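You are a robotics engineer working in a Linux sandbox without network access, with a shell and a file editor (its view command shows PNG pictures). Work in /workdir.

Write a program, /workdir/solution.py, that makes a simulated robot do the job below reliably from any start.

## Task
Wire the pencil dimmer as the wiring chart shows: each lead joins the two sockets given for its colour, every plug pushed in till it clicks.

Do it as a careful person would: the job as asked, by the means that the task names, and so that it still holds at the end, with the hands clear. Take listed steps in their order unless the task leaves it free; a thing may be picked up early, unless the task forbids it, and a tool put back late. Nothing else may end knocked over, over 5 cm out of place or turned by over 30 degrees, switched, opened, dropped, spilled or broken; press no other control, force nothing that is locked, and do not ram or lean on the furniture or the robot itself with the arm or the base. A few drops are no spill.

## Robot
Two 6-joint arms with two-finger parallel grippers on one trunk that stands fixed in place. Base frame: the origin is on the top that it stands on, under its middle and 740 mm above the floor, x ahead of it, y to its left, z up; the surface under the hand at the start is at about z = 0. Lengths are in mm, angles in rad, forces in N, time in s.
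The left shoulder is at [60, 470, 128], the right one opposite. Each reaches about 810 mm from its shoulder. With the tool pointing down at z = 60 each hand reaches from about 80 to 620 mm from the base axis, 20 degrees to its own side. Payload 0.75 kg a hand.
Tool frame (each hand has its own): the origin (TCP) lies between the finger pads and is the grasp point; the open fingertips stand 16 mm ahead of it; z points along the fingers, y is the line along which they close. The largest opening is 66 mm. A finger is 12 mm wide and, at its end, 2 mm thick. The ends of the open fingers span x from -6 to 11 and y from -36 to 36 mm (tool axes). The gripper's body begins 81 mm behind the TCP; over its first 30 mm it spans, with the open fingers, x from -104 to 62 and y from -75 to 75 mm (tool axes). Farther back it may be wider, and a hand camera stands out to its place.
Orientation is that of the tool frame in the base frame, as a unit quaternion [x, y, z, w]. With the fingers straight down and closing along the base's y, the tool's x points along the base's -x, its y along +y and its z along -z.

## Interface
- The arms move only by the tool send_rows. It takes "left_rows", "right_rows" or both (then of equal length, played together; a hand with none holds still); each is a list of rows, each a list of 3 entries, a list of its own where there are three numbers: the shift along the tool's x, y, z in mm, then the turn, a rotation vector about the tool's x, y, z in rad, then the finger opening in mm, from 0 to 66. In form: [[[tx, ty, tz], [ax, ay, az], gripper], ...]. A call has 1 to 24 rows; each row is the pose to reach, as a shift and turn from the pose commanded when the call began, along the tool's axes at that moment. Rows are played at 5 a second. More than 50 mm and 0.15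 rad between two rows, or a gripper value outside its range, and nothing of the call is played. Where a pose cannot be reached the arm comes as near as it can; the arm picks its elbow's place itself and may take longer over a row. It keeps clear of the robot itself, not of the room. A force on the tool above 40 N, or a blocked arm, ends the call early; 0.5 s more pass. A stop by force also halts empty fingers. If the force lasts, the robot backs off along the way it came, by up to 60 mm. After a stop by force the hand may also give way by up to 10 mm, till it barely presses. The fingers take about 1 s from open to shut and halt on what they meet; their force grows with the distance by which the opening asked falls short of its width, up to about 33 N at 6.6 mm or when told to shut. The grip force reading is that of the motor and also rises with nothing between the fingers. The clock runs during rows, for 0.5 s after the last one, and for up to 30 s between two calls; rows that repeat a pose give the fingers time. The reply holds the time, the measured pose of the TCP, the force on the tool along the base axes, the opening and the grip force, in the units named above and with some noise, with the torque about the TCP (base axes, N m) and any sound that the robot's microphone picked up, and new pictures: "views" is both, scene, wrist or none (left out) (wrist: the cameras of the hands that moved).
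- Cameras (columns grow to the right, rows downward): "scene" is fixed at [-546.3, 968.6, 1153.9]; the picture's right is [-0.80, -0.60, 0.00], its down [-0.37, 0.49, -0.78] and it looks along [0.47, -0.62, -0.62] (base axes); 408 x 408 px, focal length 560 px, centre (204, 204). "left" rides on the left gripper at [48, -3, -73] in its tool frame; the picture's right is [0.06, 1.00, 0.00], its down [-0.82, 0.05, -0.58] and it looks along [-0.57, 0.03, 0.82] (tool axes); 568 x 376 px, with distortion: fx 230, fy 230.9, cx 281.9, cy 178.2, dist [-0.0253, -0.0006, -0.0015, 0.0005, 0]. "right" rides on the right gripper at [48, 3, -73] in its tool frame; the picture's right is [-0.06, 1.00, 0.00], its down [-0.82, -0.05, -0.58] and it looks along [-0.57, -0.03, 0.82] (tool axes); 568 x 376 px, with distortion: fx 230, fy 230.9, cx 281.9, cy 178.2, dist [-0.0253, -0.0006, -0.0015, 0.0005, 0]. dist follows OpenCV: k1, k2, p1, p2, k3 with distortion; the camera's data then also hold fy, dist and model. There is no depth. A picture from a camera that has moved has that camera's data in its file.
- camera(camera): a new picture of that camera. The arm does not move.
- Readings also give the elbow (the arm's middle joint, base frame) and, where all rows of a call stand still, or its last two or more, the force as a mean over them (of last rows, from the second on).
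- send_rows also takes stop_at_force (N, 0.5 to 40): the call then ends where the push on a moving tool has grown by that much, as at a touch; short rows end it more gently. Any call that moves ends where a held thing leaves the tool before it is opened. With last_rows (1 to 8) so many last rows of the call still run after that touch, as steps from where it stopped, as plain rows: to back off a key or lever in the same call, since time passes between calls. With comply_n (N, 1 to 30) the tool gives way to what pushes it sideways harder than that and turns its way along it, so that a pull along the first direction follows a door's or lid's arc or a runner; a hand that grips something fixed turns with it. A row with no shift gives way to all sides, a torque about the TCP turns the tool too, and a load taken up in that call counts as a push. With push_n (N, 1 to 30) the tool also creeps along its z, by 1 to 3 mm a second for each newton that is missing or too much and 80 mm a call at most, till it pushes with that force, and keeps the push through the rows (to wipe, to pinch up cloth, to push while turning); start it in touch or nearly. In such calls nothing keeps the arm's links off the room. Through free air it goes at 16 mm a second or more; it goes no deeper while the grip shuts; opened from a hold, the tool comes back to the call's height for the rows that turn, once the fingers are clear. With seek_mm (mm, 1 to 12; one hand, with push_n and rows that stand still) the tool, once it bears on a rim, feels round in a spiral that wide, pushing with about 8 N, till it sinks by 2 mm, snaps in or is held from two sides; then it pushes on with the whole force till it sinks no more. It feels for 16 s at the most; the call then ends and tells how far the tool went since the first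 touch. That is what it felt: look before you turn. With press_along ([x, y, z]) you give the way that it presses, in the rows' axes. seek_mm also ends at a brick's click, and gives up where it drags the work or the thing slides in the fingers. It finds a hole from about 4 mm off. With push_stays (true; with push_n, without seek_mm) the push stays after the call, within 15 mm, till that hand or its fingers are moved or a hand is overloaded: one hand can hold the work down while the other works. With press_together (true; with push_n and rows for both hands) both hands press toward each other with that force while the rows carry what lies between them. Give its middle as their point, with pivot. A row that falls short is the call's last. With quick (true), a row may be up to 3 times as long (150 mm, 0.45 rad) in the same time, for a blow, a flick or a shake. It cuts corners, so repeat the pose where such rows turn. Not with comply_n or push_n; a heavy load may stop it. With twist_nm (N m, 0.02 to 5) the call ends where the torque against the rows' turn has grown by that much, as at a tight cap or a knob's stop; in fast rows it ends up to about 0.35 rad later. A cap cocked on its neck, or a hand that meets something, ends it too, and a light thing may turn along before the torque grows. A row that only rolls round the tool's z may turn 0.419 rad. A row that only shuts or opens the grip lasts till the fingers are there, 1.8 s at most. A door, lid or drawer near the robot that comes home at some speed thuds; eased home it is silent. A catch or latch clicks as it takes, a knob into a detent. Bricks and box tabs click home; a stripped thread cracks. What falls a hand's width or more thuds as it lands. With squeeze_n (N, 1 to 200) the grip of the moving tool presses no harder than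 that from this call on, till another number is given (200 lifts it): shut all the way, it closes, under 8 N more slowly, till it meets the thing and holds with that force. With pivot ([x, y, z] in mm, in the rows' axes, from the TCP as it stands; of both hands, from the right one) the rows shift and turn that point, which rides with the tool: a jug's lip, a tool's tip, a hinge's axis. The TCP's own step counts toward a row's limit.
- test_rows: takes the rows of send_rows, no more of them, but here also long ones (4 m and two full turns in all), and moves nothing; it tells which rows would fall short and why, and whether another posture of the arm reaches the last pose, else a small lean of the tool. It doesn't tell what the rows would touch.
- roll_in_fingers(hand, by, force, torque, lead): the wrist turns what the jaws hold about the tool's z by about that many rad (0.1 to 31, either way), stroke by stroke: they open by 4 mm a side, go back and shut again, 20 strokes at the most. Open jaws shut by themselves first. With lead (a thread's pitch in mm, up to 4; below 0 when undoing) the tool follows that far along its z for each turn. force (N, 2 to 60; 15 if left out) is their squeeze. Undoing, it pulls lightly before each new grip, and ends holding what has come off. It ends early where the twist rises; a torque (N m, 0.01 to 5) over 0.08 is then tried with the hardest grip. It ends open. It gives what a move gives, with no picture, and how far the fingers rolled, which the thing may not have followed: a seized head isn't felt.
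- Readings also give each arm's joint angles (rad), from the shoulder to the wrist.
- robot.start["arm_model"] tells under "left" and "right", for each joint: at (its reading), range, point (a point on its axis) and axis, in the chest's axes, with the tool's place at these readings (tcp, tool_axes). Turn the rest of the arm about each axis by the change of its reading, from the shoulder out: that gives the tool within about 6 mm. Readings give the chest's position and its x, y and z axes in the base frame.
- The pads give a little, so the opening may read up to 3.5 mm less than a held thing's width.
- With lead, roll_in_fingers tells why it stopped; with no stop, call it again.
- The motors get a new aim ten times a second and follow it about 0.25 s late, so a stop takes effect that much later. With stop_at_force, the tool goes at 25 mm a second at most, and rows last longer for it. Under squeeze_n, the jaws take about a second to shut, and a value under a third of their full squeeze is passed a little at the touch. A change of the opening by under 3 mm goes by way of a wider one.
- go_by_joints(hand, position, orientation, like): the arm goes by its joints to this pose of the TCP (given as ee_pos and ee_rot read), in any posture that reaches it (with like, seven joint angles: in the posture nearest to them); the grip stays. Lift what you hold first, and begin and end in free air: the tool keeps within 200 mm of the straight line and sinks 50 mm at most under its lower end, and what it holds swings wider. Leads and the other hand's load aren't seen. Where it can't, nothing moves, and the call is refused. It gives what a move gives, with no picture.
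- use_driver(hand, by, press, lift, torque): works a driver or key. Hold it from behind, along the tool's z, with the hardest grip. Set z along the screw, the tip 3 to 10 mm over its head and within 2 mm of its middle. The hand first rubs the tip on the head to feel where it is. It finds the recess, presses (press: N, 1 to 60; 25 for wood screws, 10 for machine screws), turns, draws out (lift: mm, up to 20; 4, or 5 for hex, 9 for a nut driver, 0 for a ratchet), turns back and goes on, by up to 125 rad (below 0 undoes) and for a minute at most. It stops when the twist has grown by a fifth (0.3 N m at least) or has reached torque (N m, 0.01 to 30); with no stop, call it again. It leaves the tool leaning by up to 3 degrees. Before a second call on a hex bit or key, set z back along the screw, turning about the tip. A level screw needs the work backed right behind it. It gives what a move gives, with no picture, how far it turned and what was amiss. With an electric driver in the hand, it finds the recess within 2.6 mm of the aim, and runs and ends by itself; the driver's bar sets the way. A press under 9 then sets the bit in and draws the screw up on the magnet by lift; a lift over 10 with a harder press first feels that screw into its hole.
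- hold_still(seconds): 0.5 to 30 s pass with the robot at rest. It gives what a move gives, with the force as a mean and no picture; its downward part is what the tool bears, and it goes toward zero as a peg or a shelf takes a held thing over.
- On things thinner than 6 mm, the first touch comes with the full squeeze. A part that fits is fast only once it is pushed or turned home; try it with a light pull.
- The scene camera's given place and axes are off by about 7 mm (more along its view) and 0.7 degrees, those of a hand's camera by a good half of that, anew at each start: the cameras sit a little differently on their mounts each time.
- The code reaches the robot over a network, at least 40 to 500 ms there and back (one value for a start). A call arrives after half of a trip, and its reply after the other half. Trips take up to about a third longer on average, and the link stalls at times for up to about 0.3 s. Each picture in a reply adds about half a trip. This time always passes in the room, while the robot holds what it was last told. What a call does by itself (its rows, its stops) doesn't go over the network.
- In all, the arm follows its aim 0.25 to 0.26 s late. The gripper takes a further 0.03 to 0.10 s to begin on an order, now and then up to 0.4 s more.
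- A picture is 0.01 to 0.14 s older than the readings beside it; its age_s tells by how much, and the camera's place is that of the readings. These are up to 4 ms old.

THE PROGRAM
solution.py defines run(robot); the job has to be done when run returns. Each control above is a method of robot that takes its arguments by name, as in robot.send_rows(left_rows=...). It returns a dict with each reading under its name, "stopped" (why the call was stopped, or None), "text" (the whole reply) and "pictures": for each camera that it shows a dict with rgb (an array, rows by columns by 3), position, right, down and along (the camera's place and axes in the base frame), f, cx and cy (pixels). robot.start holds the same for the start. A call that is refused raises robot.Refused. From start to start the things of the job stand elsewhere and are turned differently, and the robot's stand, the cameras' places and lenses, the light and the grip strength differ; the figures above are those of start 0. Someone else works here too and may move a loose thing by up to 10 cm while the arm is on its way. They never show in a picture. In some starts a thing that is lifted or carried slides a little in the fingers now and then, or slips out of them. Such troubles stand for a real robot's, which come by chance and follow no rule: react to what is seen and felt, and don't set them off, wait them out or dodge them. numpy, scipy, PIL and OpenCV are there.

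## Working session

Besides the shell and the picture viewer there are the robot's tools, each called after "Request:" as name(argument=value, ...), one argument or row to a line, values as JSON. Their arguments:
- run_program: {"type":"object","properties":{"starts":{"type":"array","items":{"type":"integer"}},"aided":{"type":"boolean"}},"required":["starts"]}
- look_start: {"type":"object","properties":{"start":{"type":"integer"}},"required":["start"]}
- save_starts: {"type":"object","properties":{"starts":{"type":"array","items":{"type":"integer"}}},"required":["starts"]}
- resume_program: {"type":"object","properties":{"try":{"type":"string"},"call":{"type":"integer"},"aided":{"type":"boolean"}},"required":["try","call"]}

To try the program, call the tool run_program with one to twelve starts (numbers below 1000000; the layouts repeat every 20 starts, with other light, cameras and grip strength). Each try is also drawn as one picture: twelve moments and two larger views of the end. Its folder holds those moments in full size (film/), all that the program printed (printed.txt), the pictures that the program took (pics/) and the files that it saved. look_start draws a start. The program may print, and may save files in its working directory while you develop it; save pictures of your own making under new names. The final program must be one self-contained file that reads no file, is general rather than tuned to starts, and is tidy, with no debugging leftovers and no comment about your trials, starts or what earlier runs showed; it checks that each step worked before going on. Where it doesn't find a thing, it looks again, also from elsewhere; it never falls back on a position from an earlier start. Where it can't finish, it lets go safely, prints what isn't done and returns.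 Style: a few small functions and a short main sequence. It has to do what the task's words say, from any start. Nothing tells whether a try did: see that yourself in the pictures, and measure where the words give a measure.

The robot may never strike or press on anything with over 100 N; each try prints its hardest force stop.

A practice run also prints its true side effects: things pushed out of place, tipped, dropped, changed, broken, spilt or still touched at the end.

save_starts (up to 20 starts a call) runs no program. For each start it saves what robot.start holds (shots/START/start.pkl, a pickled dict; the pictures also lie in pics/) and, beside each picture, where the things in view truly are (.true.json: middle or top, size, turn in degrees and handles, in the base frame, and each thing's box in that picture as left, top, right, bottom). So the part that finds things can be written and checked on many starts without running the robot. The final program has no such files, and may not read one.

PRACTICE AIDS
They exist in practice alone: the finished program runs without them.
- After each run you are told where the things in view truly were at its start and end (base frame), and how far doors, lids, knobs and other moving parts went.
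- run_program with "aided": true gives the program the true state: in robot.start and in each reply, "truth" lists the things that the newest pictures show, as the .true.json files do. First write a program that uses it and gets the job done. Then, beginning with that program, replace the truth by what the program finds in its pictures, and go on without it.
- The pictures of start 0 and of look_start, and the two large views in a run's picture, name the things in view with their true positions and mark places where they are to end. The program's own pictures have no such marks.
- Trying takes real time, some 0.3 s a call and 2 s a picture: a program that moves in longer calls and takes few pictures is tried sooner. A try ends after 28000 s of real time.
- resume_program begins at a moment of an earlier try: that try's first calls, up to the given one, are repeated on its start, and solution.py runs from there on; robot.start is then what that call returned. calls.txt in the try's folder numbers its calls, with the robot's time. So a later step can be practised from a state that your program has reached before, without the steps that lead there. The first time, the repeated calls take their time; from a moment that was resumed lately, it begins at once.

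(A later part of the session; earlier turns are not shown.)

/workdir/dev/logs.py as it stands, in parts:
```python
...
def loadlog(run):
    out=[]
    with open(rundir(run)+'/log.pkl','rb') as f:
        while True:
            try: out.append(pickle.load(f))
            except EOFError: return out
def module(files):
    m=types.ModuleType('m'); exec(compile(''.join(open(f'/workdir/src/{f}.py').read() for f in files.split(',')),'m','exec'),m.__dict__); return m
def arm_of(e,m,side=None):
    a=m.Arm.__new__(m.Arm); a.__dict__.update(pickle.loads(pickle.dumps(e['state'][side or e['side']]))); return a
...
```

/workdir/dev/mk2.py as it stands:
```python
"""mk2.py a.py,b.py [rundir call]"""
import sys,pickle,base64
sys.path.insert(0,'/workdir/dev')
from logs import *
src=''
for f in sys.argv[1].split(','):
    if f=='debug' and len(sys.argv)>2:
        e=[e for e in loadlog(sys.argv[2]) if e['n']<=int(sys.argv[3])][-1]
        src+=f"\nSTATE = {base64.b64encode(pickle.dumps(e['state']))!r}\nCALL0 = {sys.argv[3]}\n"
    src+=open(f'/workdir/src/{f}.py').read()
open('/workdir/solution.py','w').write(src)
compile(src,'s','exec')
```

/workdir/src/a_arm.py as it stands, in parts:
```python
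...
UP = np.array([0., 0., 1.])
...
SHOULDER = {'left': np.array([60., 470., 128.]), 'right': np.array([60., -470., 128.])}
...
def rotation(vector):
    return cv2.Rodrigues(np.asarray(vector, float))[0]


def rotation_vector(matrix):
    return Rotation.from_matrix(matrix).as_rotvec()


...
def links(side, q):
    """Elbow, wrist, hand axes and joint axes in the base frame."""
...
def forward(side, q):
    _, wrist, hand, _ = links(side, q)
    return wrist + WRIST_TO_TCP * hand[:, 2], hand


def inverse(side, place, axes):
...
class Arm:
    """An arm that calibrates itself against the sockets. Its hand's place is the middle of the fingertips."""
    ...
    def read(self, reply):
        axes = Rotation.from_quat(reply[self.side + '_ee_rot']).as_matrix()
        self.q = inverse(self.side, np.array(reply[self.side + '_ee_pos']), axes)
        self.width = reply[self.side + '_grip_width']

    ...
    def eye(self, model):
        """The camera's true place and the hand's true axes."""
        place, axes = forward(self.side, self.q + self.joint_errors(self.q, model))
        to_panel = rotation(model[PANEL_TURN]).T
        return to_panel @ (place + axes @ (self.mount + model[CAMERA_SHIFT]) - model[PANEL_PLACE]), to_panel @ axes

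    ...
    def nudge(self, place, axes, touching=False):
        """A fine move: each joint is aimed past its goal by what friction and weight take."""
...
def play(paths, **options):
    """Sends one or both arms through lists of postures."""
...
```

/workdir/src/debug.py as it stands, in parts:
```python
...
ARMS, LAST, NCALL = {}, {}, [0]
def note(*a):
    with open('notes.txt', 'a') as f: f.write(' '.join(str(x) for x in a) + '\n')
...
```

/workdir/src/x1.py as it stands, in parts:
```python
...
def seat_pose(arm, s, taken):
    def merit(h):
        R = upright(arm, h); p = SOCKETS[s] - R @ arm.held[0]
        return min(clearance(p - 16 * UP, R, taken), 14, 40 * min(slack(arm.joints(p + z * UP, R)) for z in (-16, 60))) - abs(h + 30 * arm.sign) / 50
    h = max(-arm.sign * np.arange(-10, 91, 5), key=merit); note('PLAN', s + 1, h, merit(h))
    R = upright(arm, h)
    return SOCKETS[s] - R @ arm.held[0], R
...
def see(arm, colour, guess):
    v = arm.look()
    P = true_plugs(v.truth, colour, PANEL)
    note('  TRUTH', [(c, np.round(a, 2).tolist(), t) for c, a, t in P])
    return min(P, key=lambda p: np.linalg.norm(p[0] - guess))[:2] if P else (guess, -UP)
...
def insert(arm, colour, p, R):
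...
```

```bash
cd /workdir && sed -n 24,175p runs/010_start6/notes.txt | sed 's/array//g; s/do_lead.//' | cut -c1-190
```

```text
23 park R 41.1 [ -40.5 -182.4  160.6] lag [  6 -17 -13  -8   5   0] F [ 1  0 -9] w 65.9
24 pick.go L 44.8 [ 76.4 245.9  96. ] lag [ -9  11  -4   5 -13 -15] F [-13  11  -1] w 30.0
25 pick.see LOOK L moved [-0.4 -0.8 -0.4]
  TRUTH [(([ 77. , 241.1, -18. ]), [0.0, -1.0, 0.0], 90), (([119. , 241.1, -18. ]), [0.0, -1.0, 0.0], 90)]
26 pick.go L 47.1 [ 76.1 239.3  33.9] lag [  0  19   8  -5 -18   3] F [ 2 -1  5] w 30.0
27 pick.see LOOK L moved [-0.3 -0.5 -1.3]
  TRUTH [(([ 77. , 241.1, -18. ]), [0.0, -1.0, 0.0], 90), (([119. , 241.1, -18. ]), [0.0, -1.0, 0.0], 90)]
28 pick.nudge L 48.9 [ 76.1 243.8   5.5] lag [  2  19   9  -1 -15   5] F [ 3 -1  5] w 30.0
29 pick.nudge L 49.9 [ 76.3 244.5  -8.4] lag [ -3  21   7  -5 -11   8] F [2 1 6] w 30.0
30 pick.nudge L 50.9 [ 76.6 244.2 -14.5] lag [-1 24 -2  4 -7 -3] F [ 2 -1  6] w 30.0
31 pick.nudge L 52.0 [ 76.  244.4 -19.3] lag [ -1  20 -15  14  -2 -12] F [-12   7   4] w 30.0
32 pick.shut.grip L 53.4 [ 76.7 244.6 -19.5] lag [-2 18 -9  6 -6 -4] F [-12   7   3] w 10.9
33 pick.see LOOK L moved [-0.7 -0.4 -0.1]
  TRUTH [(([ 76. , 241.1, -18. ]), [0.0, -1.0, 0.0], 90), (([119. , 241.1, -18. ]), [0.0, -1.0, 0.0], 90)]
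34 pick.go L 55.8 [ 77.  244.8 115.9] lag [ -5 -29  -7  12  -2 -13] F [ 0 -2 -8] w 10.9
35 go L 59.1 [ 66.9 229.4 207.8] lag [ -8 -23 -12  13   1  -1] F [ 2 -1 -9] w 10.9
36 go L 62.3 [ 51.4 230.  306.6] lag [ -9 -15 -17  10   4   1] F [ 2 -1 -8] w 10.9
37 go L 64.6 [-112.8   63.7  333.9] lag [  5  16 -12  -4  -3   0] F [ -2  23 -16] w 10.9
38 take.go R 68.0 [-158.8  -31.2  141.7] lag [  4 -17   4  10  -4 -10] F [ 1 12  4] w 65.9
39 take.go R 69.3 [-161.5   35.   139.6] lag [  4  17 -15   3 -13   5] F [  0 -11  -3] w 65.9
40 take.see LOOK R moved [-0.4  0.8 -0.6]
  TRUTH [(([-114. ,   62.1,  333. ]), [0.0, 0.0, -1.0], 0), (([-80. ,  60.1, 101. ]), [0.0, 0.0, -1.0], 2)]
41 take.see LOOK R moved [-0.1  0.1  0.4]
  TRUTH [(([-114. ,   62.1,  333. ]), [0.0, 0.0, -1.0], 0), (([-80. ,  60.1, 101. ]), [0.0, 0.0, -1.0], 2)]
42 take.see LOOK R moved [0.  0.1 0.2]
  TRUTH [(([-114. ,   62.1,  333. ]), [0.0, 0.0, -1.0], 0), (([-80. ,  60.1, 101. ]), [0.0, 0.0, -1.0], 2)]
43 take.go R 72.4 [-85.8 -19.9 137.7] lag [ -3 -18  10  17  -7  -9] F [ 4 12  3] w 65.9
44 take.see LOOK R moved [ 0.6 -1.8 -1.1]
  TRUTH [(([-114. ,   62.1,  333. ]), [0.0, 0.0, -1.0], 0), (([-80. ,  60.1, 101. ]), [0.0, 0.0, -1.0], 2)]
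45 take.see LOOK R moved [ 0.1 -0.2 -0.3]
  TRUTH [(([-114. ,   62.1,  333. ]), [0.0, 0.0, -1.0], 0), (([-80. ,  60.1, 101. ]), [0.0, 0.0, -1.0], 2)]
46 take.see LOOK R moved [ 0.  -0.1 -0.1]
  TRUTH [(([-114. ,   62.1,  333. ]), [0.0, 0.0, -1.0], 0), (([-80. ,  60.1, 101. ]), [0.0, 0.0, -1.0], 2)]
47 take.go R 75.7 [-91.7  39.3 112.3] lag [ 9 12  3  3 -5  0] F [0 2 5] w 65.9
48 take.see LOOK R moved [-1.3  0.5 -1. ]
  TRUTH [(([-114. ,   62.1,  332. ]), [0.0, 0.0, -1.0], 0), (([-80. ,  60.1, 101. ]), [0.0, 0.0, -1.0], 2)]
49 take.nudge R 77.3 [-82.2  52.7 102.3] lag [  2  16 -15  -1  -6   8] F [ -5 -11   1] w 65.9
50 take.nudge R 78.5 [-77.9  61.4 102.4] lag [ -4  10 -11  18 -15 -11] F [ -7 -11  -1] w 65.9
51 take.nudge R 79.6 [-77.2  63.6 102.7] lag [  1  11 -10   2  -2   6] F [ -6 -12   0] w 65.9
52 take.see LOOK R moved [-0.4  0.4 -0.2]
  TRUTH [(([-114. ,   62.1,  332. ]), [0.0, 0.0, -1.0], 0), (([-80. ,  60.1, 101. ]), [0.0, 0.0, -1.0], 2)]
53 take.shut.grip R 82.0 [-76.7  65.1 103.7] lag [ 1  8 -4  2 -3 -2] F [-4 -9  0] w 11.3
54 take.see LOOK R moved [-0.4 -0.2 -0.3]
  TRUTH [(([-114. ,   61.1,  332. ]), [0.0, 0.0, -1.0], 0), (([-81. ,  60.1, 101. ]), [0.0, 0.0, -1.0], 2)]
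55 go L 84.6 [-110.6  188.   236.9] lag [  7 -14   9  -8 -13   1] F [  2 -15   5] w 10.9
PLAN 3 -45 13.7
PLAN 5 55 11.867295717567721
56 L 88.1 [ 29.9  31.9 114.2] lag [  7  15  -9 -14 -16  11] F [-8 18 -1] w 10.9
56 R 88.1 [  37.3 -113.3  104.3] lag [ -6 -18  11  19   3 -15] F [12  7  0] w 11.3
57 see LOOK R moved [ 0.2 -0.8 -0.1]
  TRUTH [(([ 30. ,  31.1, 112. ]), [0.0, 0.0, -1.0], 0), (([  34. , -119.9,  102. ]), [-0.04, -0.04, -1.0], 3)]
58 insert.go L 89.9 [31.9 27.6 66.9] lag [  4  15  13   6 -18 -10] F [ 1 -2  6] w 10.9
59 insert.see LOOK L moved [ 0.9 -0.6 -0. ]
  TRUTH [(([32. , 28.1, 64. ]), [0.0, 0.0, -1.0], 1), (([  33. , -119.9,  102. ]), [-0.04, -0.04, -1.0], 3)]
  tip err [-0.   0.3  0.6]
60 insert.nudge L 91.6 [33.4 28.1 41. ] lag [  4  13  13   4 -12   0] F [-1 -2  5] w 10.9
61 insert.nudge L 92.6 [33.4 27.6 37.7] lag [ 3  4 13  1 -8  0] F [ 3 -7  5] w 10.9
62 insert.nudge L 93.8 [32.8 29.9 29. ] lag [ 2 15  4 -7 -6  6] F [-3  5  3] w 10.9
63 insert.nudge L 94.8 [32.3 28.5 28.4] lag [  1  16 -10   4  -4  -7] F [-7 15  3] w 10.9
64 insert.nudge L 95.8 [33.2 28.6 26.2] lag [  2  17   9 -11  -9  10] F [ 1 -5  9] w 10.9
65 insert.nudge L 96.8 [32.9 29.1 23.6] lag [  5  21   7 -10 -10   2] F [-1 -1  8] w 10.9
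66 insert.nudge L 97.9 [32.9 29.3 18.6] lag [  3  23  10  10 -14 -11] F [-3  2 10] w 10.9
67 insert.nudge L 98.9 [33.  29.2 17.7] lag [  3  28  15  15 -24 -17] F [-4  4 12] w 10.9
68 insert.nudge L 100.0 [33.6 28.6 17.1] lag [  6  33  13   4 -21 -11] F [-4  3 14] w 10.9
69 insert.nudge L 101.1 [34.2 27.7 16.9] lag [  5  37  16   7 -21 -16] F [-4  3 15] w 10.9
70 insert.nudge L 102.2 [34.9 26.7 16.2] lag [  3  41  17   5 -17 -14] F [-6  6 17] w 10.9
71 insert L 103.2 [34.9 26.6 16.3] lag [ 1 -1  1 -4 -2  1] F [-1  1  1] w 10.9
72 insert.grip L 104.4 [35.1 26.6 16.4] lag [ 0 -1  1 -3 -2  0] F [0 0 1] w 29.6
73 insert.go L 105.8 [ 4.  61.  55.8] lag [ -5 -25   3  -5   5  -1] F [  6 -15  -6] w 29.6
74 insert.see LOOK L moved [-0.4  0.  -0.7]
  TRUTH [(([32. , 30.1, 14. ]), [0.0, 0.0, -1.0], 0), (([  32. , -119.9,  102. ]), [-0.04, -0.04, -1.0], 3)]
75 insert.go L 107.8 [-27.4  91.  139.8] lag [ -2 -20   4  -9   1   6] F [  7 -17   0] w 29.6
76 insert.go L 110.0 [-99.4 321.7 169. ] lag [  8  -8   2 -11  10   6] F [  5 -12   3] w 29.6
77 insert.go R 111.5 [ 39.  -84.2  62.2] lag [ 6 14 11 12 -7 -8] F [ 2 -1  4] w 11.3
78 insert.see LOOK R moved [-0.5  0.2 -1.8]
  TRUTH [(([32. , 30.1, 14. ]), [0.0, 0.0, -1.0], 0), (([ 35. , -89.9,  58. ]), [0.0, -0.04, -1.0], 1)]
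  tip err [-0.5 -2.3  0.4]
79 insert.nudge R 113.0 [ 36.3 -84.7  41.9] lag [ 5  8 11  8 -1 -2] F [3 0 5] w 11.3
80 insert.nudge R 114.1 [ 35.7 -83.9  35.7] lag [-4  7 13  9  9 -9] F [1 3 6] w 11.3
81 insert.nudge R 115.2 [ 35.4 -84.5  30.3] lag [-4  7 12  8 10 -9] F [2 2 6] w 11.3
82 insert.nudge R 116.2 [ 34.7 -84.6  28.4] lag [ -6   9   7 -13   6  10] F [2 3 6] w 11.3
83 insert.nudge R 117.2 [ 35.8 -84.4  26.5] lag [-4 13 -3 -7  3  4] F [-8 -2  6] w 11.3
84 insert.nudge R 118.3 [ 36.4 -84.2  23.3] lag [  1  11   7 -16  -7  16] F [2 3 9] w 11.3
85 insert.nudge R 119.3 [ 37.3 -83.4  17.7] lag [ 4 17 -4  0 -7 -9] F [-11  -7  11] w 11.3
86 insert.nudge R 120.3 [ 37.9 -82.4  17.1] lag [ 0 29 10  0  2 -8] F [-5 -4 17] w 11.3
87 insert.nudge R 121.4 [ 38.6 -81.8  17. ] lag [ -1  37  10   9  -4 -16] F [-7 -3 22] w 11.3
88 insert.nudge R 122.5 [ 39.  -81.1  16.6] lag [  4  45   9   6 -17 -15] F [-11  -5  27] w 11.3
89 insert.nudge R 123.6 [ 39.3 -80.   15.4] lag [  1  54  12  15 -12 -24] F [-15  -7  29] w 10.9
90 insert R 124.8 [ 38.9 -80.2  15.4] lag [ 2  0 -1  3 -4 -5] F [0 1 2] w 10.5
91 insert.grip R 126.2 [ 39.2 -80.5  15.5] lag [ 4  0 -1  3 -6  2] F [0 2 3] w 29.6
92 insert.go R 127.8 [   9.7 -122.4   63.3] lag [  5 -12   8   8 -14  -7] F [12  3 -3] w 29.6
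93 insert.see LOOK R moved [-0.8 -0.6 -0.7]
  TRUTH [(([32. , 30.1, 14. ]), [0.0, 0.0, -1.0], 0), (([ 32. , -89.9,  14. ]), [0.0, 0.0, -1.0], 0)]
94 insert.go R 129.8 [ -20.2 -163.   134.3] lag [  9 -11 -12 -18  -8  16] F [  0   3 -10] w 29.6
95 insert.go R 132.2 [-100.1 -136.3  162.6] lag [ 11  -5 -18 -10  12  14] F [  3   0 -10] w 29.6
96 see LOOK R moved [-0.8 -0.6  1. ]
  TRUTH [(([32. , 30.1, 14. ]), [0.0, 0.0, -1.0], 0), (([ 32. , -89.9,  14. ]), [0.0, 0.0, -1.0], 0)]
97 pick.go R 137.5 [  74.7 -240.4   91.6] lag [ -2   7 -11  -2   5   9] F [-15   0  -5] w 29.6
98 pick.see LOOK R moved [ 1.1 -0.8 -0.5]
  TRUTH [(([  77. , -241.9,  -18. ]), [-0.0, 1.0, 0.0], 90)]
99 pick.go R 139.7 [  79.1 -239.8   26.3] lag [-6  7  7 -1 -3  0] F [ 3 -1  6] w 29.6
100 pick.see LOOK R moved [ 1.5  0.  -0.4]
  TRUTH [(([  77. , -241.9,  -18. ]), [-0.0, 1.0, 0.0], 90)]
101 pick.nudge R 141.3 [  77.6 -241.8    2.3] lag [ -9   2  17  -1 -14  -8] F [3 0 6] w 29.6
102 pick.nudge R 142.4 [  77.1 -243.5  -10.7] lag [ -5  -1  16  -5 -15   0] F [ 4 -1  5] w 29.6
103 pick.nudge R 143.4 [  77.  -244.7  -16.7] lag [ -1   0  15 -10 -13   1] F [ 4 -1  5] w 29.6
104 pick.nudge R 144.4 [  76.6 -245.1  -18.3] lag [  2  -3  16  -7 -17   0] F [ 3 -2  6] w 29.6
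105 pick.shut.grip R 145.8 [  75.9 -244.8  -20. ] lag [ 0 -3 11 -7 -9  3] F [ 5 -2  5] w 10.9
106 pick.see LOOK R moved [ 1.3 -0.3  0.4]
  TRUTH [(([  77. , -240.9,  -18. ]), [-0.0, 1.0, 0.0], 90)]
107 pick.go R 148.0 [  76.9 -245.6  119.9] lag [  8 -31 -11 -12   1  17] F [-1  2 -8] w 10.9
108 go R 151.2 [  75.4 -240.8  214.7] lag [  5 -29 -10  -5  -4   2] F [ 0  3 -9] w 10.9
109 go R 154.5 [  51.5 -233.4  309.8] lag [ 10 -24 -11  -3  -3   0] F [ 0  0 -9] w 10.9
110 go R 157.8 [-109.9   59.8  317.8] lag [ -3 -11 -15   7 -11  -1] F [ 0 -1 -6] w 10.9
111 take.go L 159.8 [-160.2  159.   149.7] lag [  3  24 -14  -7 -18   5] F [-1 13 -2] w 65.9
112 take.go L 161.2 [-90.1 147.4 144.5] lag [  7  24 -18 -14  -8  11] F [-4 14 -2] w 65.9
113 take.see LOOK L moved [ 1.9 -0.7 -0.4]
  TRUTH []
114 take.see LOOK L moved [ 0.  -0.1  0.2]
  TRUTH []
115 take.see LOOK L moved [ 0.1 -0.2  0.1]
  TRUTH []
116 take.go L 164.3 [-162.4   80.5  144.4] lag [ -3  15 -11  -5   2  -1] F [ 0 15 -3] w 65.9
117 take.see LOOK L moved [ 0.5 -1.4 -0.1]
  TRUTH []
118 take.see LOOK L moved [-0.1 -0.1  0.1]
  TRUTH []
119 take.see LOOK L moved [-0.2 -0.1  0.3]
  TRUTH []
120 take.go L 167.5 [-112.4   91.1  105.2] lag [  5 -14  25  19 -25 -17] F [  0 -10   1] w 65.9
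121 take.see LOOK L moved [ 0.8  0.2 -1.2]
  TRUTH []
122 take.nudge L 169.1 [-99.4  80.2 104.6] lag [  4  19  -6  -4 -16   2] F [-3 14  0] w 65.9
123 take.nudge L 170.2 [-94.3  73.6 102.4] lag [  4  16  -8 -15 -14  11] F [-4 14  0] w 65.9
124 take.nudge L 171.2 [-93.8  72.2 102.3] lag [  3  18 -13 -25  -7  17] F [-4 14  0] w 65.9
125 take.see LOOK L moved [ 0.1 -0.4  0.4]
  TRUTH []
126 take.shut.grip L 173.6 [-93.7  71.5 102. ] lag [  3  16 -10 -22  -7  19] F [-3 13  1] w 0.0
127 take.see LOOK L moved [ 0.2 -0.7  0.3]
  TRUTH []
128 go R 176.0 [-112.1  -67.9  238.8] lag [-13 -10   7   3 -12  -1] F [0 9 8] w 10.9
PLAN 4 25 12.263416883854886
PLAN 2 -40 12.484969387278099
129 R 178.1 [ 31.8 -28.1 114.6] lag [-10  12   6  -8 -16   7] F [-1  2  6] w 10.9
129 L 178.1 [ 32.2 120.2 111.9] lag [  7  19 -17 -21  -7  19] F [-6 11  1] w 0.0
130 see LOOK L moved [1.4 0.  0.6]
  TRUTH []
131 insert.go R 179.9 [ 35.2 -28.3  60.5] lag [ -3  12   8 -17 -11   9] F [0 2 5] w 10.9
132 insert.see LOOK R moved [-0.6  0.2 -1.6]
  TRUTH []
  tip err [  0.8  -0.5 -27.6]
133 insert.nudge R 181.5 [ 32.8 -30.8  43. ] lag [-1 11  4 10 -4 -9] F [0 3 5] w 10.9
```

View /workdir/runs/010_start6/film.png

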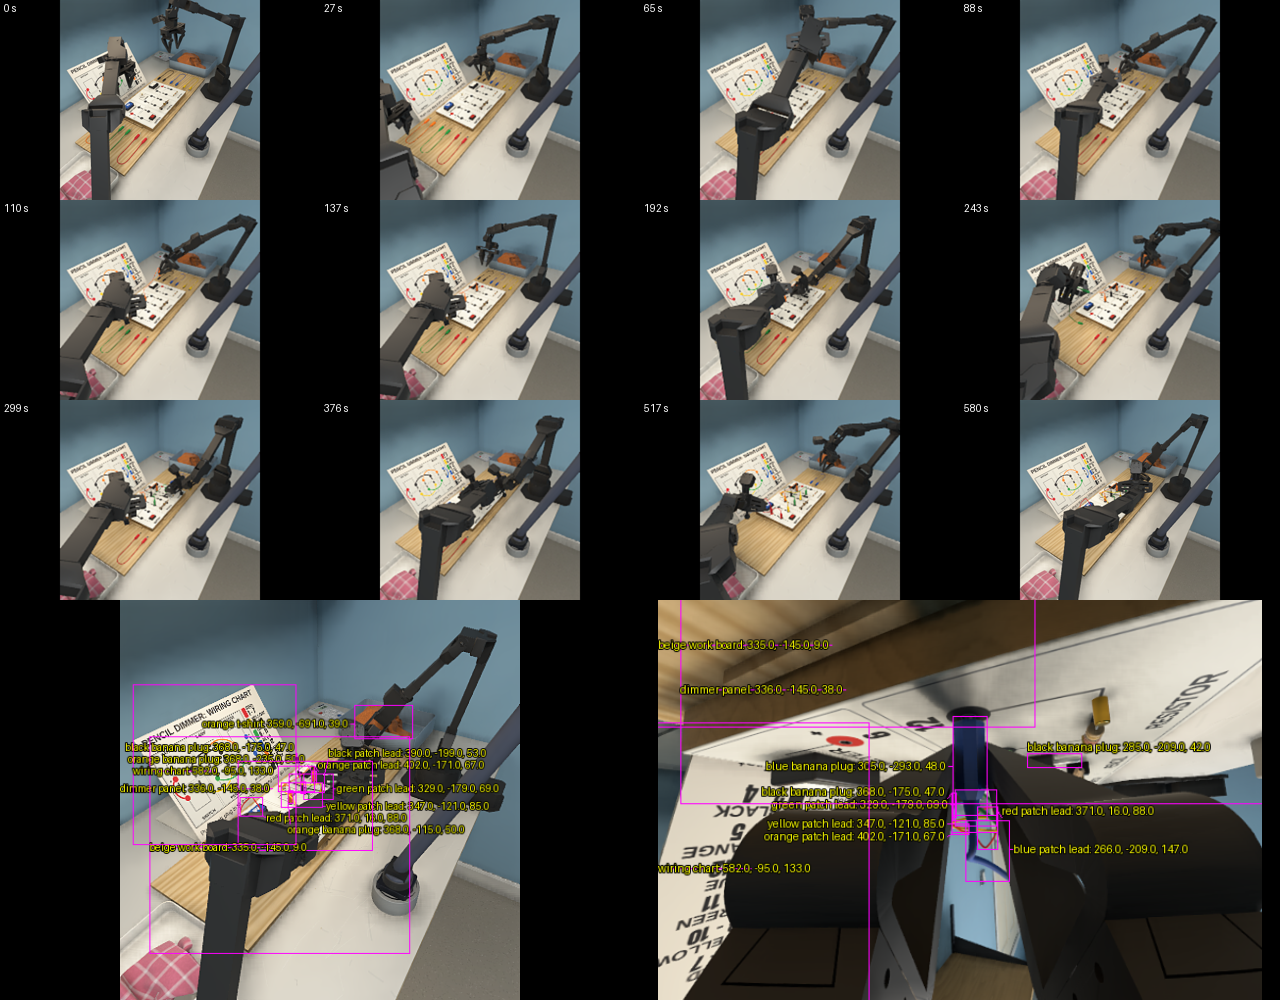

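```bash
cd /workdir && cat > dev/ins.py <<'E'
import sys,re,glob
for d in sorted(glob.glob(f'/workdir/runs/{int(sys.argv[1]):03d}_*')):
    print(d); cur=[]
    for l in open(d+'/notes.txt'):
        if 'tip err' in l: print(' '.join(cur)); cur=[l.strip()]
        m=re.match(r'(\d+) (\S*insert(?:.nudge)?) (\w) \S+ \[(.*?)\] lag .* F \[(.*?)\] w (\S+)(.*)',l)
        if m:
            z=float(m[4].split()[2]); f=m[5].split()[2]
            if z<33: cur.append(f"{m[3] if len(cur)==1 else ''}{z:.0f}/{f}"+('S' if 'first touch' in m[7] else '')+(' SNAP' if 'snap' in m[7] else '')+(' STOP' if 'limit' in m[7] else ''))
    print(' '.join(cur))
E
python3 dev/ins.py 10; grep -h "heard" runs/010*/notes.txt | grep -v snap | cut -c1-200; tail -22 runs/010_start0/notes.txt | head -8 | cut -c1-250; python3 dev/logs.py 10:6 4 .8 take do_lead.see
```

```text
/workdir/runs/010_start0

tip err [ 0.7 -0.5  0.6] L31/5 28/6 27/9 24/10 19/12 18/13 18/13 17/18 17/16 17/1
tip err [-0.7 -1.2  1.3] R30/6 28/5 27/10 25/12 16/15S 15/-4 15/18 15/23 14/24 12/26 12/-1
tip err [ -1.5   1.2 -28.8] R32/4 28/5 26/6 24/5 19/8 18/15 18/18 17/22 17/24 17/2
tip err [ -1.5   0.9 -32. ] L28/4 26/4 18/5 20/2 14/4 10/4 6/6 6/10 6/11 6/12 6/17 6/2
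tip err [-0.3  3.7 -0.3]
/workdir/runs/010_start13

tip err [-0.8  0.6  0.6] L31/5 28/5 25/5 23/7 19/8 17/12 17/11 16/12 16/16 16/0
tip err [ 0.  -1.4 -0.1] R31/5 29/3 27/8 25/11 10/14S SNAP 10/-3
/workdir/runs/010_start5

tip err [-0.8  0.8 -0.9] L31/4 28/4 26/5 24/7 12/11S SNAP 12/-2
tip err [ 0.1 -2.6 -0.5] R32/5 28/4 28/6 26/7 23/6 18/11 17/16 17/21 15/20 12/19 11/6
/workdir/runs/010_start6

tip err [-0.   0.3  0.6] L29/3 28/3 26/9 24/8 19/10 18/12 17/14 17/15 16/17 16/1
tip err [-0.5 -2.3  0.4] R30/6 28/6 26/6 23/9 18/11 17/17 17/22 17/27 15/29 15/2
tip err [  0.8  -0.5 -27.6] R33/3 30/6 28/7 25/8 16/15S 16/5 16/15 16/21 SNAP 15/-3
tip err [  3.1  -6.7 -33.4] L31/5 27/4 24/4 20/3 12/4 8/5 5/5 4/7 4/9 4/-3
tip err [-0.   0.7 -0.5] L29/5 24/6 23/7 20/6 17/10 15/12 15/12 15/16 14/18 14/-1
tip err [-1.   0.7  1.1] R31/4 27/3 25/5 21/9 16/14 15/22 13/25 12/32 SNAP 12/0
tip err [ 0.4  0.5 -0.8] R32/5 29/6 26/8 21/9 18/16 14/16 SNAP 14/-1
tip err [-0.8  1.3  0.1] L30/6 28/4 28/2 25/5 13/12S SNAP 13/1
tip err [ 0.9  1.6 -0.2] L29/6 26/8 26/13 13/13S SNAP 13/-1
tip err [0.7 1.7 0.3] L30/5 27/4 25/5 22/6 17/10 17/13 17/16 16/19 16/21 16/4
tip err [ 0.6 -0.8 -1.2] R29/8 28/8 26/8 21/9 16/23 15/31 14/0 STOP
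  tip err [-0.3  3.7 -0.3]
207 do_lead.insert.nudge L 239.0 [-40.3  13.   96. ] lag [0 0 0 0 0 0] F [ 0  7 -1] w 10.9 stopped in row 1 (left hand): the force on the tool passed its limit at 40 N (the readings are from after the stop) (hand on the other arm); the commanded pose
Traceback (most recent call last):
  File "solution.py", line 480, in run
    try: _run0(Spy(robot))
         ~~~~~^^^^^^^^^^^^
  File "solution.py", line 425, in run
    do_lead(L, R, colour, sockets, x, near, taken)
74
```

```bash
cd /workdir && cat > tmp/t3.py <<'E'
import sys; sys.path.insert(0,'dev')
from logs import *
m=module('a_arm')
np.set_printoptions(precision=2,suppress=True,linewidth=200)
def jac(side,q,pt):
    elbow,wrist,hand,axes=m.links(side,q); piv=np.array([m.SHOULDER[side]]*2+[elbow,wrist,wrist,wrist])
    return np.c_[np.cross(axes,(pt-piv)/1000),axes]
for run in ('10:6','10:0','10:5','10:13'):
  L=loadlog(run)
  for side in ('left','right'):
    X,Y=[],[]
    for e in L:
        r=e['r']
        if side+'_force' not in r: continue
        s=e['state'][side]; a=arm_of(e,m,side); a.read(r); q=a.q
        J=jac(side,q,m.forward(side,q)[0]); tau=-J@np.r_[r[side+'_force'],r[side+'_wrist_torque']]
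        X.append(s['aim']-q); Y.append(tau)
        if run=='10:6' and (side=='right' and 79<=e['n']<=91 or side=='left' and 60<=e['n']<=72): print(e['n'],(X[-1]*1000).round(),tau,r[side+'_force'],r[side+'_wrist_torque'],q)
    X,Y=np.array(X),np.array(Y)
    k=(X*Y).sum(0)/(X*X).sum(0); print(run,side,k,'corr',np.array([np.corrcoef(X[:,i],Y[:,i])[0,1] for i in range(6)]))
E
python3 tmp/t3.py; python3 dev/logs.py 10:6 4 .8 40 44 48 52 54 57 59 74 78 93 96 113 117 121 125 130
```

```text
60 [  4.  13.  13.   4. -12.  -0.] [ 0.78  3.16  2.26 -0.06  0.49  0.11] [-0.7, -2.1, 5.3] [0.31, 0.19, 0.26] [-1.18  0.67  1.25  0.62  0.51 -0.86]
61 [ 3.  4. 13.  1. -8. -0.] [ 0.16  2.93  3.3  -0.24  1.02  0.13] [2.7, -6.8, 4.6] [0.32, 0.17, 0.31] [-1.18  0.67  1.26  0.64  0.49 -0.88]
62 [ 2. 15.  4. -7. -6.  6.] [ 0.01  1.94 -0.04 -0.06 -0.44 -0.03] [-2.8, 5.4, 3.4] [0.0, -0.06, 0.0] [-1.18  0.68  1.27  0.66  0.48 -0.9 ]
63 [  1.  16. -10.   4.  -4.  -7.] [-0.97  0.62 -3.26  0.32 -2.43  0.08] [-6.6, 15.1, 2.8] [0.37, 0.15, 0.29] [-1.18  0.68  1.27  0.65  0.47 -0.89]
64 [  2.  17.   9. -11.  -9.  10.] [ 0.55  5.86  4.54 -0.43  1.03  0.05] [0.9, -4.6, 9.4] [0.47, 0.18, 0.31] [-1.18  0.69  1.27  0.68  0.47 -0.92]
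65 [  5.  21.   7. -10. -10.   2.] [ 0.76  5.05  3.12 -0.24  0.45  0.05] [-1.3, -1.0, 8.5] [0.48, 0.19, 0.3] [-1.18  0.69  1.28  0.69  0.47 -0.93]
66 [  3.  23.  10.  10. -14. -11.] [ 0.7   6.02  2.95 -0.21  0.16  0.06] [-2.9, 2.3, 10.3] [0.46, 0.21, 0.29] [-1.18  0.69  1.28  0.7   0.46 -0.94]
67 [  3.  28.  15.  15. -24. -17.] [ 1.05  7.15  3.24 -0.22  0.04  0.04] [-4.2, 3.5, 12.5] [0.65, 0.29, 0.34] [-1.18  0.7   1.28  0.71  0.46 -0.95]
68 [  6.  33.  13.   4. -21. -11.] [ 1.17  8.25  4.17 -0.41  0.34 -0.02] [-3.9, 2.6, 14.0] [0.62, 0.19, 0.32] [-1.18  0.7   1.29  0.73  0.45 -0.97]
69 [  5.  37.  16.   7. -21. -16.] [ 1.2   8.69  4.35 -0.42  0.35 -0.01] [-4.2, 3.0, 14.7] [0.62, 0.19, 0.34] [-1.18  0.7   1.29  0.74  0.44 -0.98]
70 [  3.  41.  17.   5. -17. -14.] [ 1.16 10.03  4.54 -0.44  0.17  0.01] [-5.6, 5.8, 17.0] [0.61, 0.18, 0.36] [-1.18  0.7   1.29  0.75  0.43 -1.  ]
71 [ 1. -1.  1. -4. -2.  1.] [0.06 1.07 0.45 0.08 0.24 0.12] [-0.6, 1.4, 1.4] [-0.3, 0.08, -0.13] [-1.18  0.7   1.29  0.76  0.43 -1.  ]
72 [ 0. -1.  1. -3. -2. -0.] [-0.32  0.63  0.24  0.08  0.01  0.13] [0.0, 1.0, 0.9] [-0.14, 0.08, 0.02] [-1.18  0.7   1.29  0.76  0.43 -1.  ]
10:6 left [-31.36  67.15  98.09  -3.04  49.     0.64] corr [-0.11  0.54  0.62  0.    0.2   0.09]
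79 [ 5.  8. 11.  8. -1. -2.] [ 0.89  2.    2.57 -0.44 -0.02  0.01] [3.0, -0.5, 5.2] [-0.08, 0.01, -0.03] [ 0.45 -0.08  2.48  1.81  0.43 -2.27]
80 [-4.  7. 13.  9.  9. -9.] [-0.44  2.04  2.45 -0.29 -0.49  0.06] [1.0, 2.8, 5.6] [-0.36, 0.0, -0.17] [ 0.45 -0.06  2.49  1.87  0.43 -2.32]
81 [-4.  7. 12.  8. 10. -9.] [-0.09  2.23  2.77 -0.35 -0.43  0.07] [1.9, 2.3, 6.0] [-0.37, -0.01, -0.16] [ 0.45 -0.04  2.5   1.92  0.44 -2.38]
82 [ -6.   9.   7. -13.   6.  10.] [-0.34  2.16  2.74 -0.3  -0.55  0.1 ] [1.7, 3.0, 5.8] [-0.4, -0.02, -0.16] [ 0.45 -0.04  2.5   1.96  0.45 -2.43]
83 [-4. 13. -3. -7.  3.  4.] [-1.15  1.53 -1.19  0.34 -0.53  0.05] [-8.1, -1.8, 5.6] [-0.34, -0.03, -0.21] [ 0.45 -0.02  2.51  1.99  0.46 -2.45]
84 [  1.  11.   7. -16.  -7.  16.] [-0.06  3.4   3.93 -0.57 -0.92  0.05] [2.5, 2.8, 9.0] [-0.38, 0.01, -0.2] [ 0.44 -0.01  2.51  2.03  0.48 -2.5 ]
85 [ 4. 17. -4.  0. -7. -9.] [-0.27  2.75 -1.85  0.37 -0.34 -0.01] [-11.1, -7.2, 10.6] [-0.49, 0.21, -0.16] [ 0.45  0.01  2.51  2.07  0.48 -2.54]
86 [ 0. 29. 10. -0.  2. -8.] [ 0.12  5.58  2.67 -0.37 -1.38 -0.01] [-4.9, -3.8, 16.8] [-0.44, 0.2, -0.13] [ 0.45  0.02  2.51  2.11  0.49 -2.58]
87 [ -1.  37.  10.   9.  -4. -16.] [-0.79  7.36  3.54 -0.43 -2.36 -0.09] [-7.4, -2.7, 22.0] [-0.43, 0.29, -0.15] [ 0.45  0.03  2.51  2.13  0.51 -2.61]
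88 [  4.  45.   9.   6. -17. -15.] [-0.92  8.95  3.36 -0.4  -3.02 -0.12] [-11.3, -5.4, 26.6] [-0.23, 0.23, -0.12] [ 0.45  0.03  2.52  2.16  0.52 -2.64]
89 [  1.  54.  12.  15. -12. -24.] [-1.31  9.55  2.57 -0.16 -3.16 -0.08] [-14.9, -7.0, 29.1] [-0.37, 0.27, -0.12] [ 0.45  0.04  2.52  2.17  0.53 -2.66]
90 [ 2. -0. -1.  3. -4. -5.] [-0.29  0.65  0.49 -0.03 -0.14  0.  ] [-0.5, 1.0, 2.2] [-0.28, 0.07, -0.14] [ 0.45  0.04  2.52  2.17  0.53 -2.65]
91 [ 4. -0. -1.  3. -6.  2.] [-0.64  1.12  1.26 -0.07 -0.42  0.04] [0.1, 2.7, 3.3] [-0.37, 0.06, -0.16] [ 0.45  0.04  2.52  2.17  0.53 -2.66]
10:6 right [ 15.37  85.58 202.72  -4.17  32.89   0.08] corr [ 0.12  0.74  0.71 -0.07  0.22  0.02]
10:0 left [ 29.99 139.29 167.24   0.07  43.96   2.73] corr [0.25 0.7  0.77 0.05 0.19 0.34]
10:0 right [ 31.89 151.17 219.89   2.94  42.17   2.42] corr [0.28 0.85 0.73 0.09 0.33 0.31]
10:5 left [-50.41  65.51 180.1    2.24 106.93  -0.42] corr [-0.49  0.5   0.6   0.07  0.53 -0.04]
10:5 right [ 33.46 112.47 279.44  -2.75  42.03  -1.04] corr [ 0.23  0.7   0.89 -0.1   0.2  -0.13]
10:13 left [-36.48 137.98 189.16   0.04  54.59   0.09] corr [-0.3   0.73  0.52  0.    0.29  0.04]
10:13 right [ 28.41  58.53 314.51   7.73 -61.79   0.77] corr [ 0.2   0.57  0.87  0.14 -0.2   0.18]
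16
```

View /workdir/tmp/v.png

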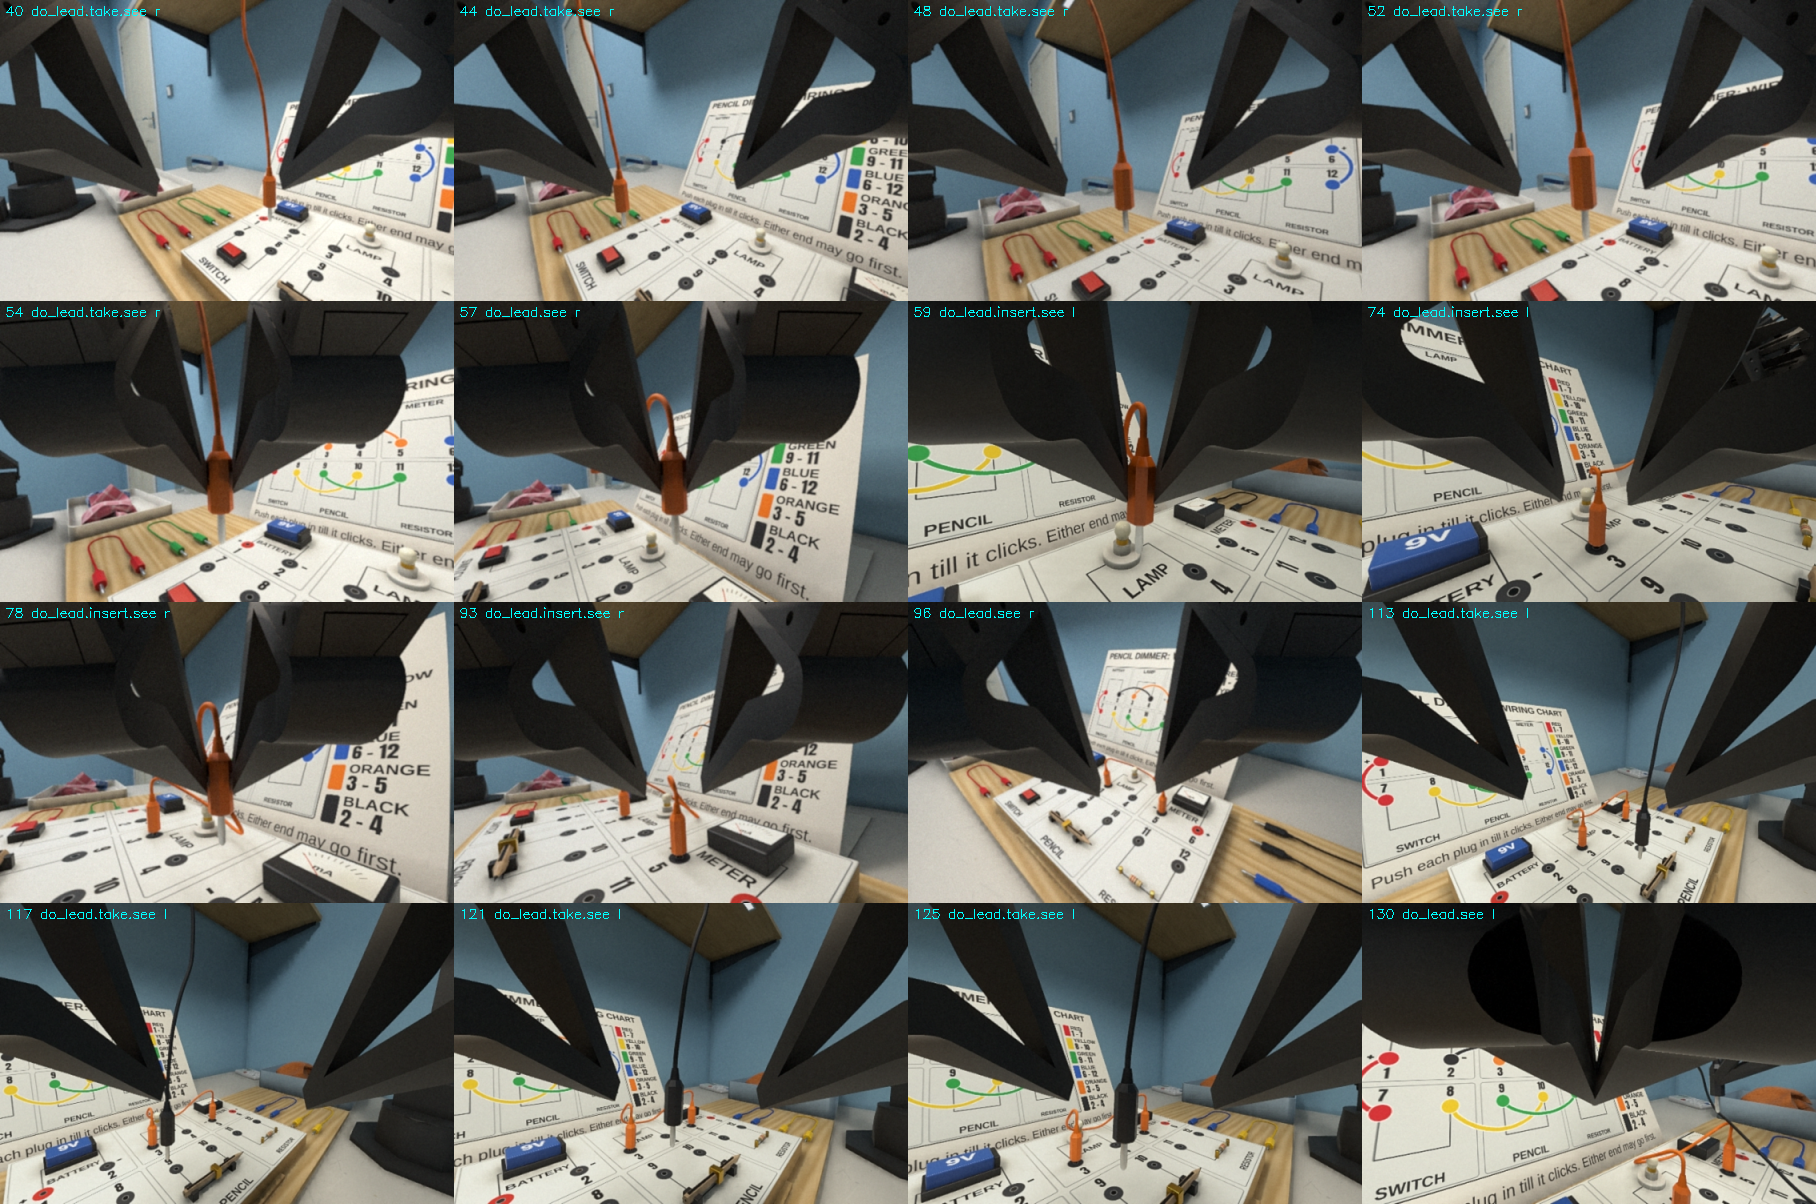

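```bash
cd /workdir && cat > src/x2.py <<'E'
def down(arm): return (forward(arm.side, arm.aim)[1].T @ -UP).tolist()
def trial(arm, s, taken, kind):
    note('=====', kind)
    p, R = seat_pose(arm, s, taken)
    for z in (10, 6, 3, 1): arm.nudge(p + UP * z, R)
    if kind[0] == 'seek':
        play({arm: [arm.aim] * 2}, seek_mm=5, push_n=kind[1], press_along=down(arm))
    else:
        for z in (-4, -8, -11): arm.nudge(p + UP * z, R, True)
        if kind[0] == 'push': play({arm: [arm.aim] * 15}, push_n=kind[1], press_along=down(arm))
        if kind[0] == 'comply': play({arm: [arm.aim] * 15}, push_n=kind[1], comply_n=2, press_along=down(arm))
        if kind[0] == 'wiggle':
            t, A = forward(arm.side, arm.aim); c = t + A @ [3, 0, 16] - 20 * UP
            path = []
            for k in range(20):
                W = rotation(np.array([np.cos(k * .9), np.sin(k * .9), 0]) * .035 * (k < 19))
                path.append(inverse(arm.side, c + W @ (t - c), W @ A))
            play({arm: path}, push_n=kind[1], press_along=down(arm))
    h, Rh = arm.hand(); note('   depth', p - h, 'rot', np.degrees(rotation_vector(Rh @ R.T)), 'T', LAST['r'][arm.side + '_wrist_torque'], LAST['r'][arm.side + '_force'])
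    see(arm, 'orange', p)
    if kind[0] != 'seek':
        q = arm.q; arm.aim = q; play({arm: [q] * 2})
    for z in (-8, 0, 12): arm.nudge(p + UP * z, R, True)
    c, ax = see(arm, 'orange', p)
    h, Rh = arm.hand(); note('  tip err', c + 25.5 * ax - (h + Rh @ arm.held[0]))
def run(robot):
    global PANEL
    PANEL = np.array([336, -145, 36.]), np.eye(3)
    L, R = Arm(robot, 'left'), Arm(robot, 'right')
    arm, s, taken = (L, 2, []) if CALL0 < 70 else (R, 4, [2])
    for kind in (('seek', 28), ('seek', 22), ('push', 22), ('comply', 22), ('wiggle', 18), ('seek', 16)):
        try: trial(arm, s, taken, kind)
        except (Setback, robot.Refused) as e: note('FAIL', e)
E
python3 dev/mk2.py a_arm,x1,x2,debug 10:6 59
```

```text
(no output)
```

Request:
resume_program(
  try="010_start6",
  call=59,
  aided=true,
)

```text
start 6: the program ran to its end; ended at 213 s after 72 calls; force stops 0; side effects: dimmer panel is still touched; orange patch a is still touched; orange patch b is still touched; picture: runs/011_start6/film.png
truly, at the start (base frame, mm): red patch lead middle [237.0, 190.0, 15.0]; red banana plug middle [216.0, 96.0, 18.0], turned 178.0 degrees; red banana plug middle [258.0, 96.0, 18.0], turned 178.0 degrees; yellow patch lead middle [237.0, -480.0, 15.0]; yellow banana plug middle [216.0, -386.0, 18.0], turned 178.0 degrees; yellow banana plug middle [258.0, -386.0, 18.0], turned 178.0 degrees; green patch lead middle [335.0, 190.0, 15.0]; green banana plug middle [314.0, 96.0, 18.0], turned 178.0 degrees; green banana plug middle [356.0, 96.0, 18.0], turned 178.0 degrees; blue patch lead middle [335.0, -480.0, 15.0]; blue banana plug middle [314.0, -386.0, 18.0], turned 178.0 degrees; blue banana plug middle [356.0,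 -386.0, 18.0], turned 178.0 degrees; orange patch lead middle [433.0, 190.0, 15.0]; orange banana plug middle [412.0, 96.0, 18.0], turned 178.0 degrees; orange banana plug middle [454.0, 96.0, 18.0], turned 178.0 degrees; black patch lead middle [433.0, -480.0, 15.0]
truly, at the end (base frame, mm): red patch lead middle [237.0, 190.0, 15.0]; red banana plug middle [216.0, 96.0, 18.0], turned 179.0 degrees; red banana plug middle [258.0, 96.0, 18.0], turned 179.0 degrees; yellow patch lead middle [237.0, -480.0, 15.0]; yellow banana plug middle [216.0, -386.0, 18.0], turned 178.0 degrees; yellow banana plug middle [258.0, -387.0, 18.0], turned 178.0 degrees; green patch lead middle [335.0, 190.0, 15.0]; blue patch lead middle [335.0, -480.0, 15.0]; blue banana plug middle [314.0, -386.0, 18.0], turned 178.0 degrees; blue banana plug middle [356.0, -387.0, 18.0], turned 178.0 degrees; orange patch lead middle [372.0, -176.0, 116.0]; orange banana plug middle [374.0, -119.0, 46.0], turned 132.0 degrees; orange banana plug middle [367.0, -265.0, 137.0], turned 31.0 degrees; black patch lead middle [433.0, -480.0, 15.0]; black banana plug middle [412.0, -386.0, 18.0], turned 178.0 degrees; dimmer panel middle [335.0, -145.0, 38.0], turned -90.0 degrees
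```

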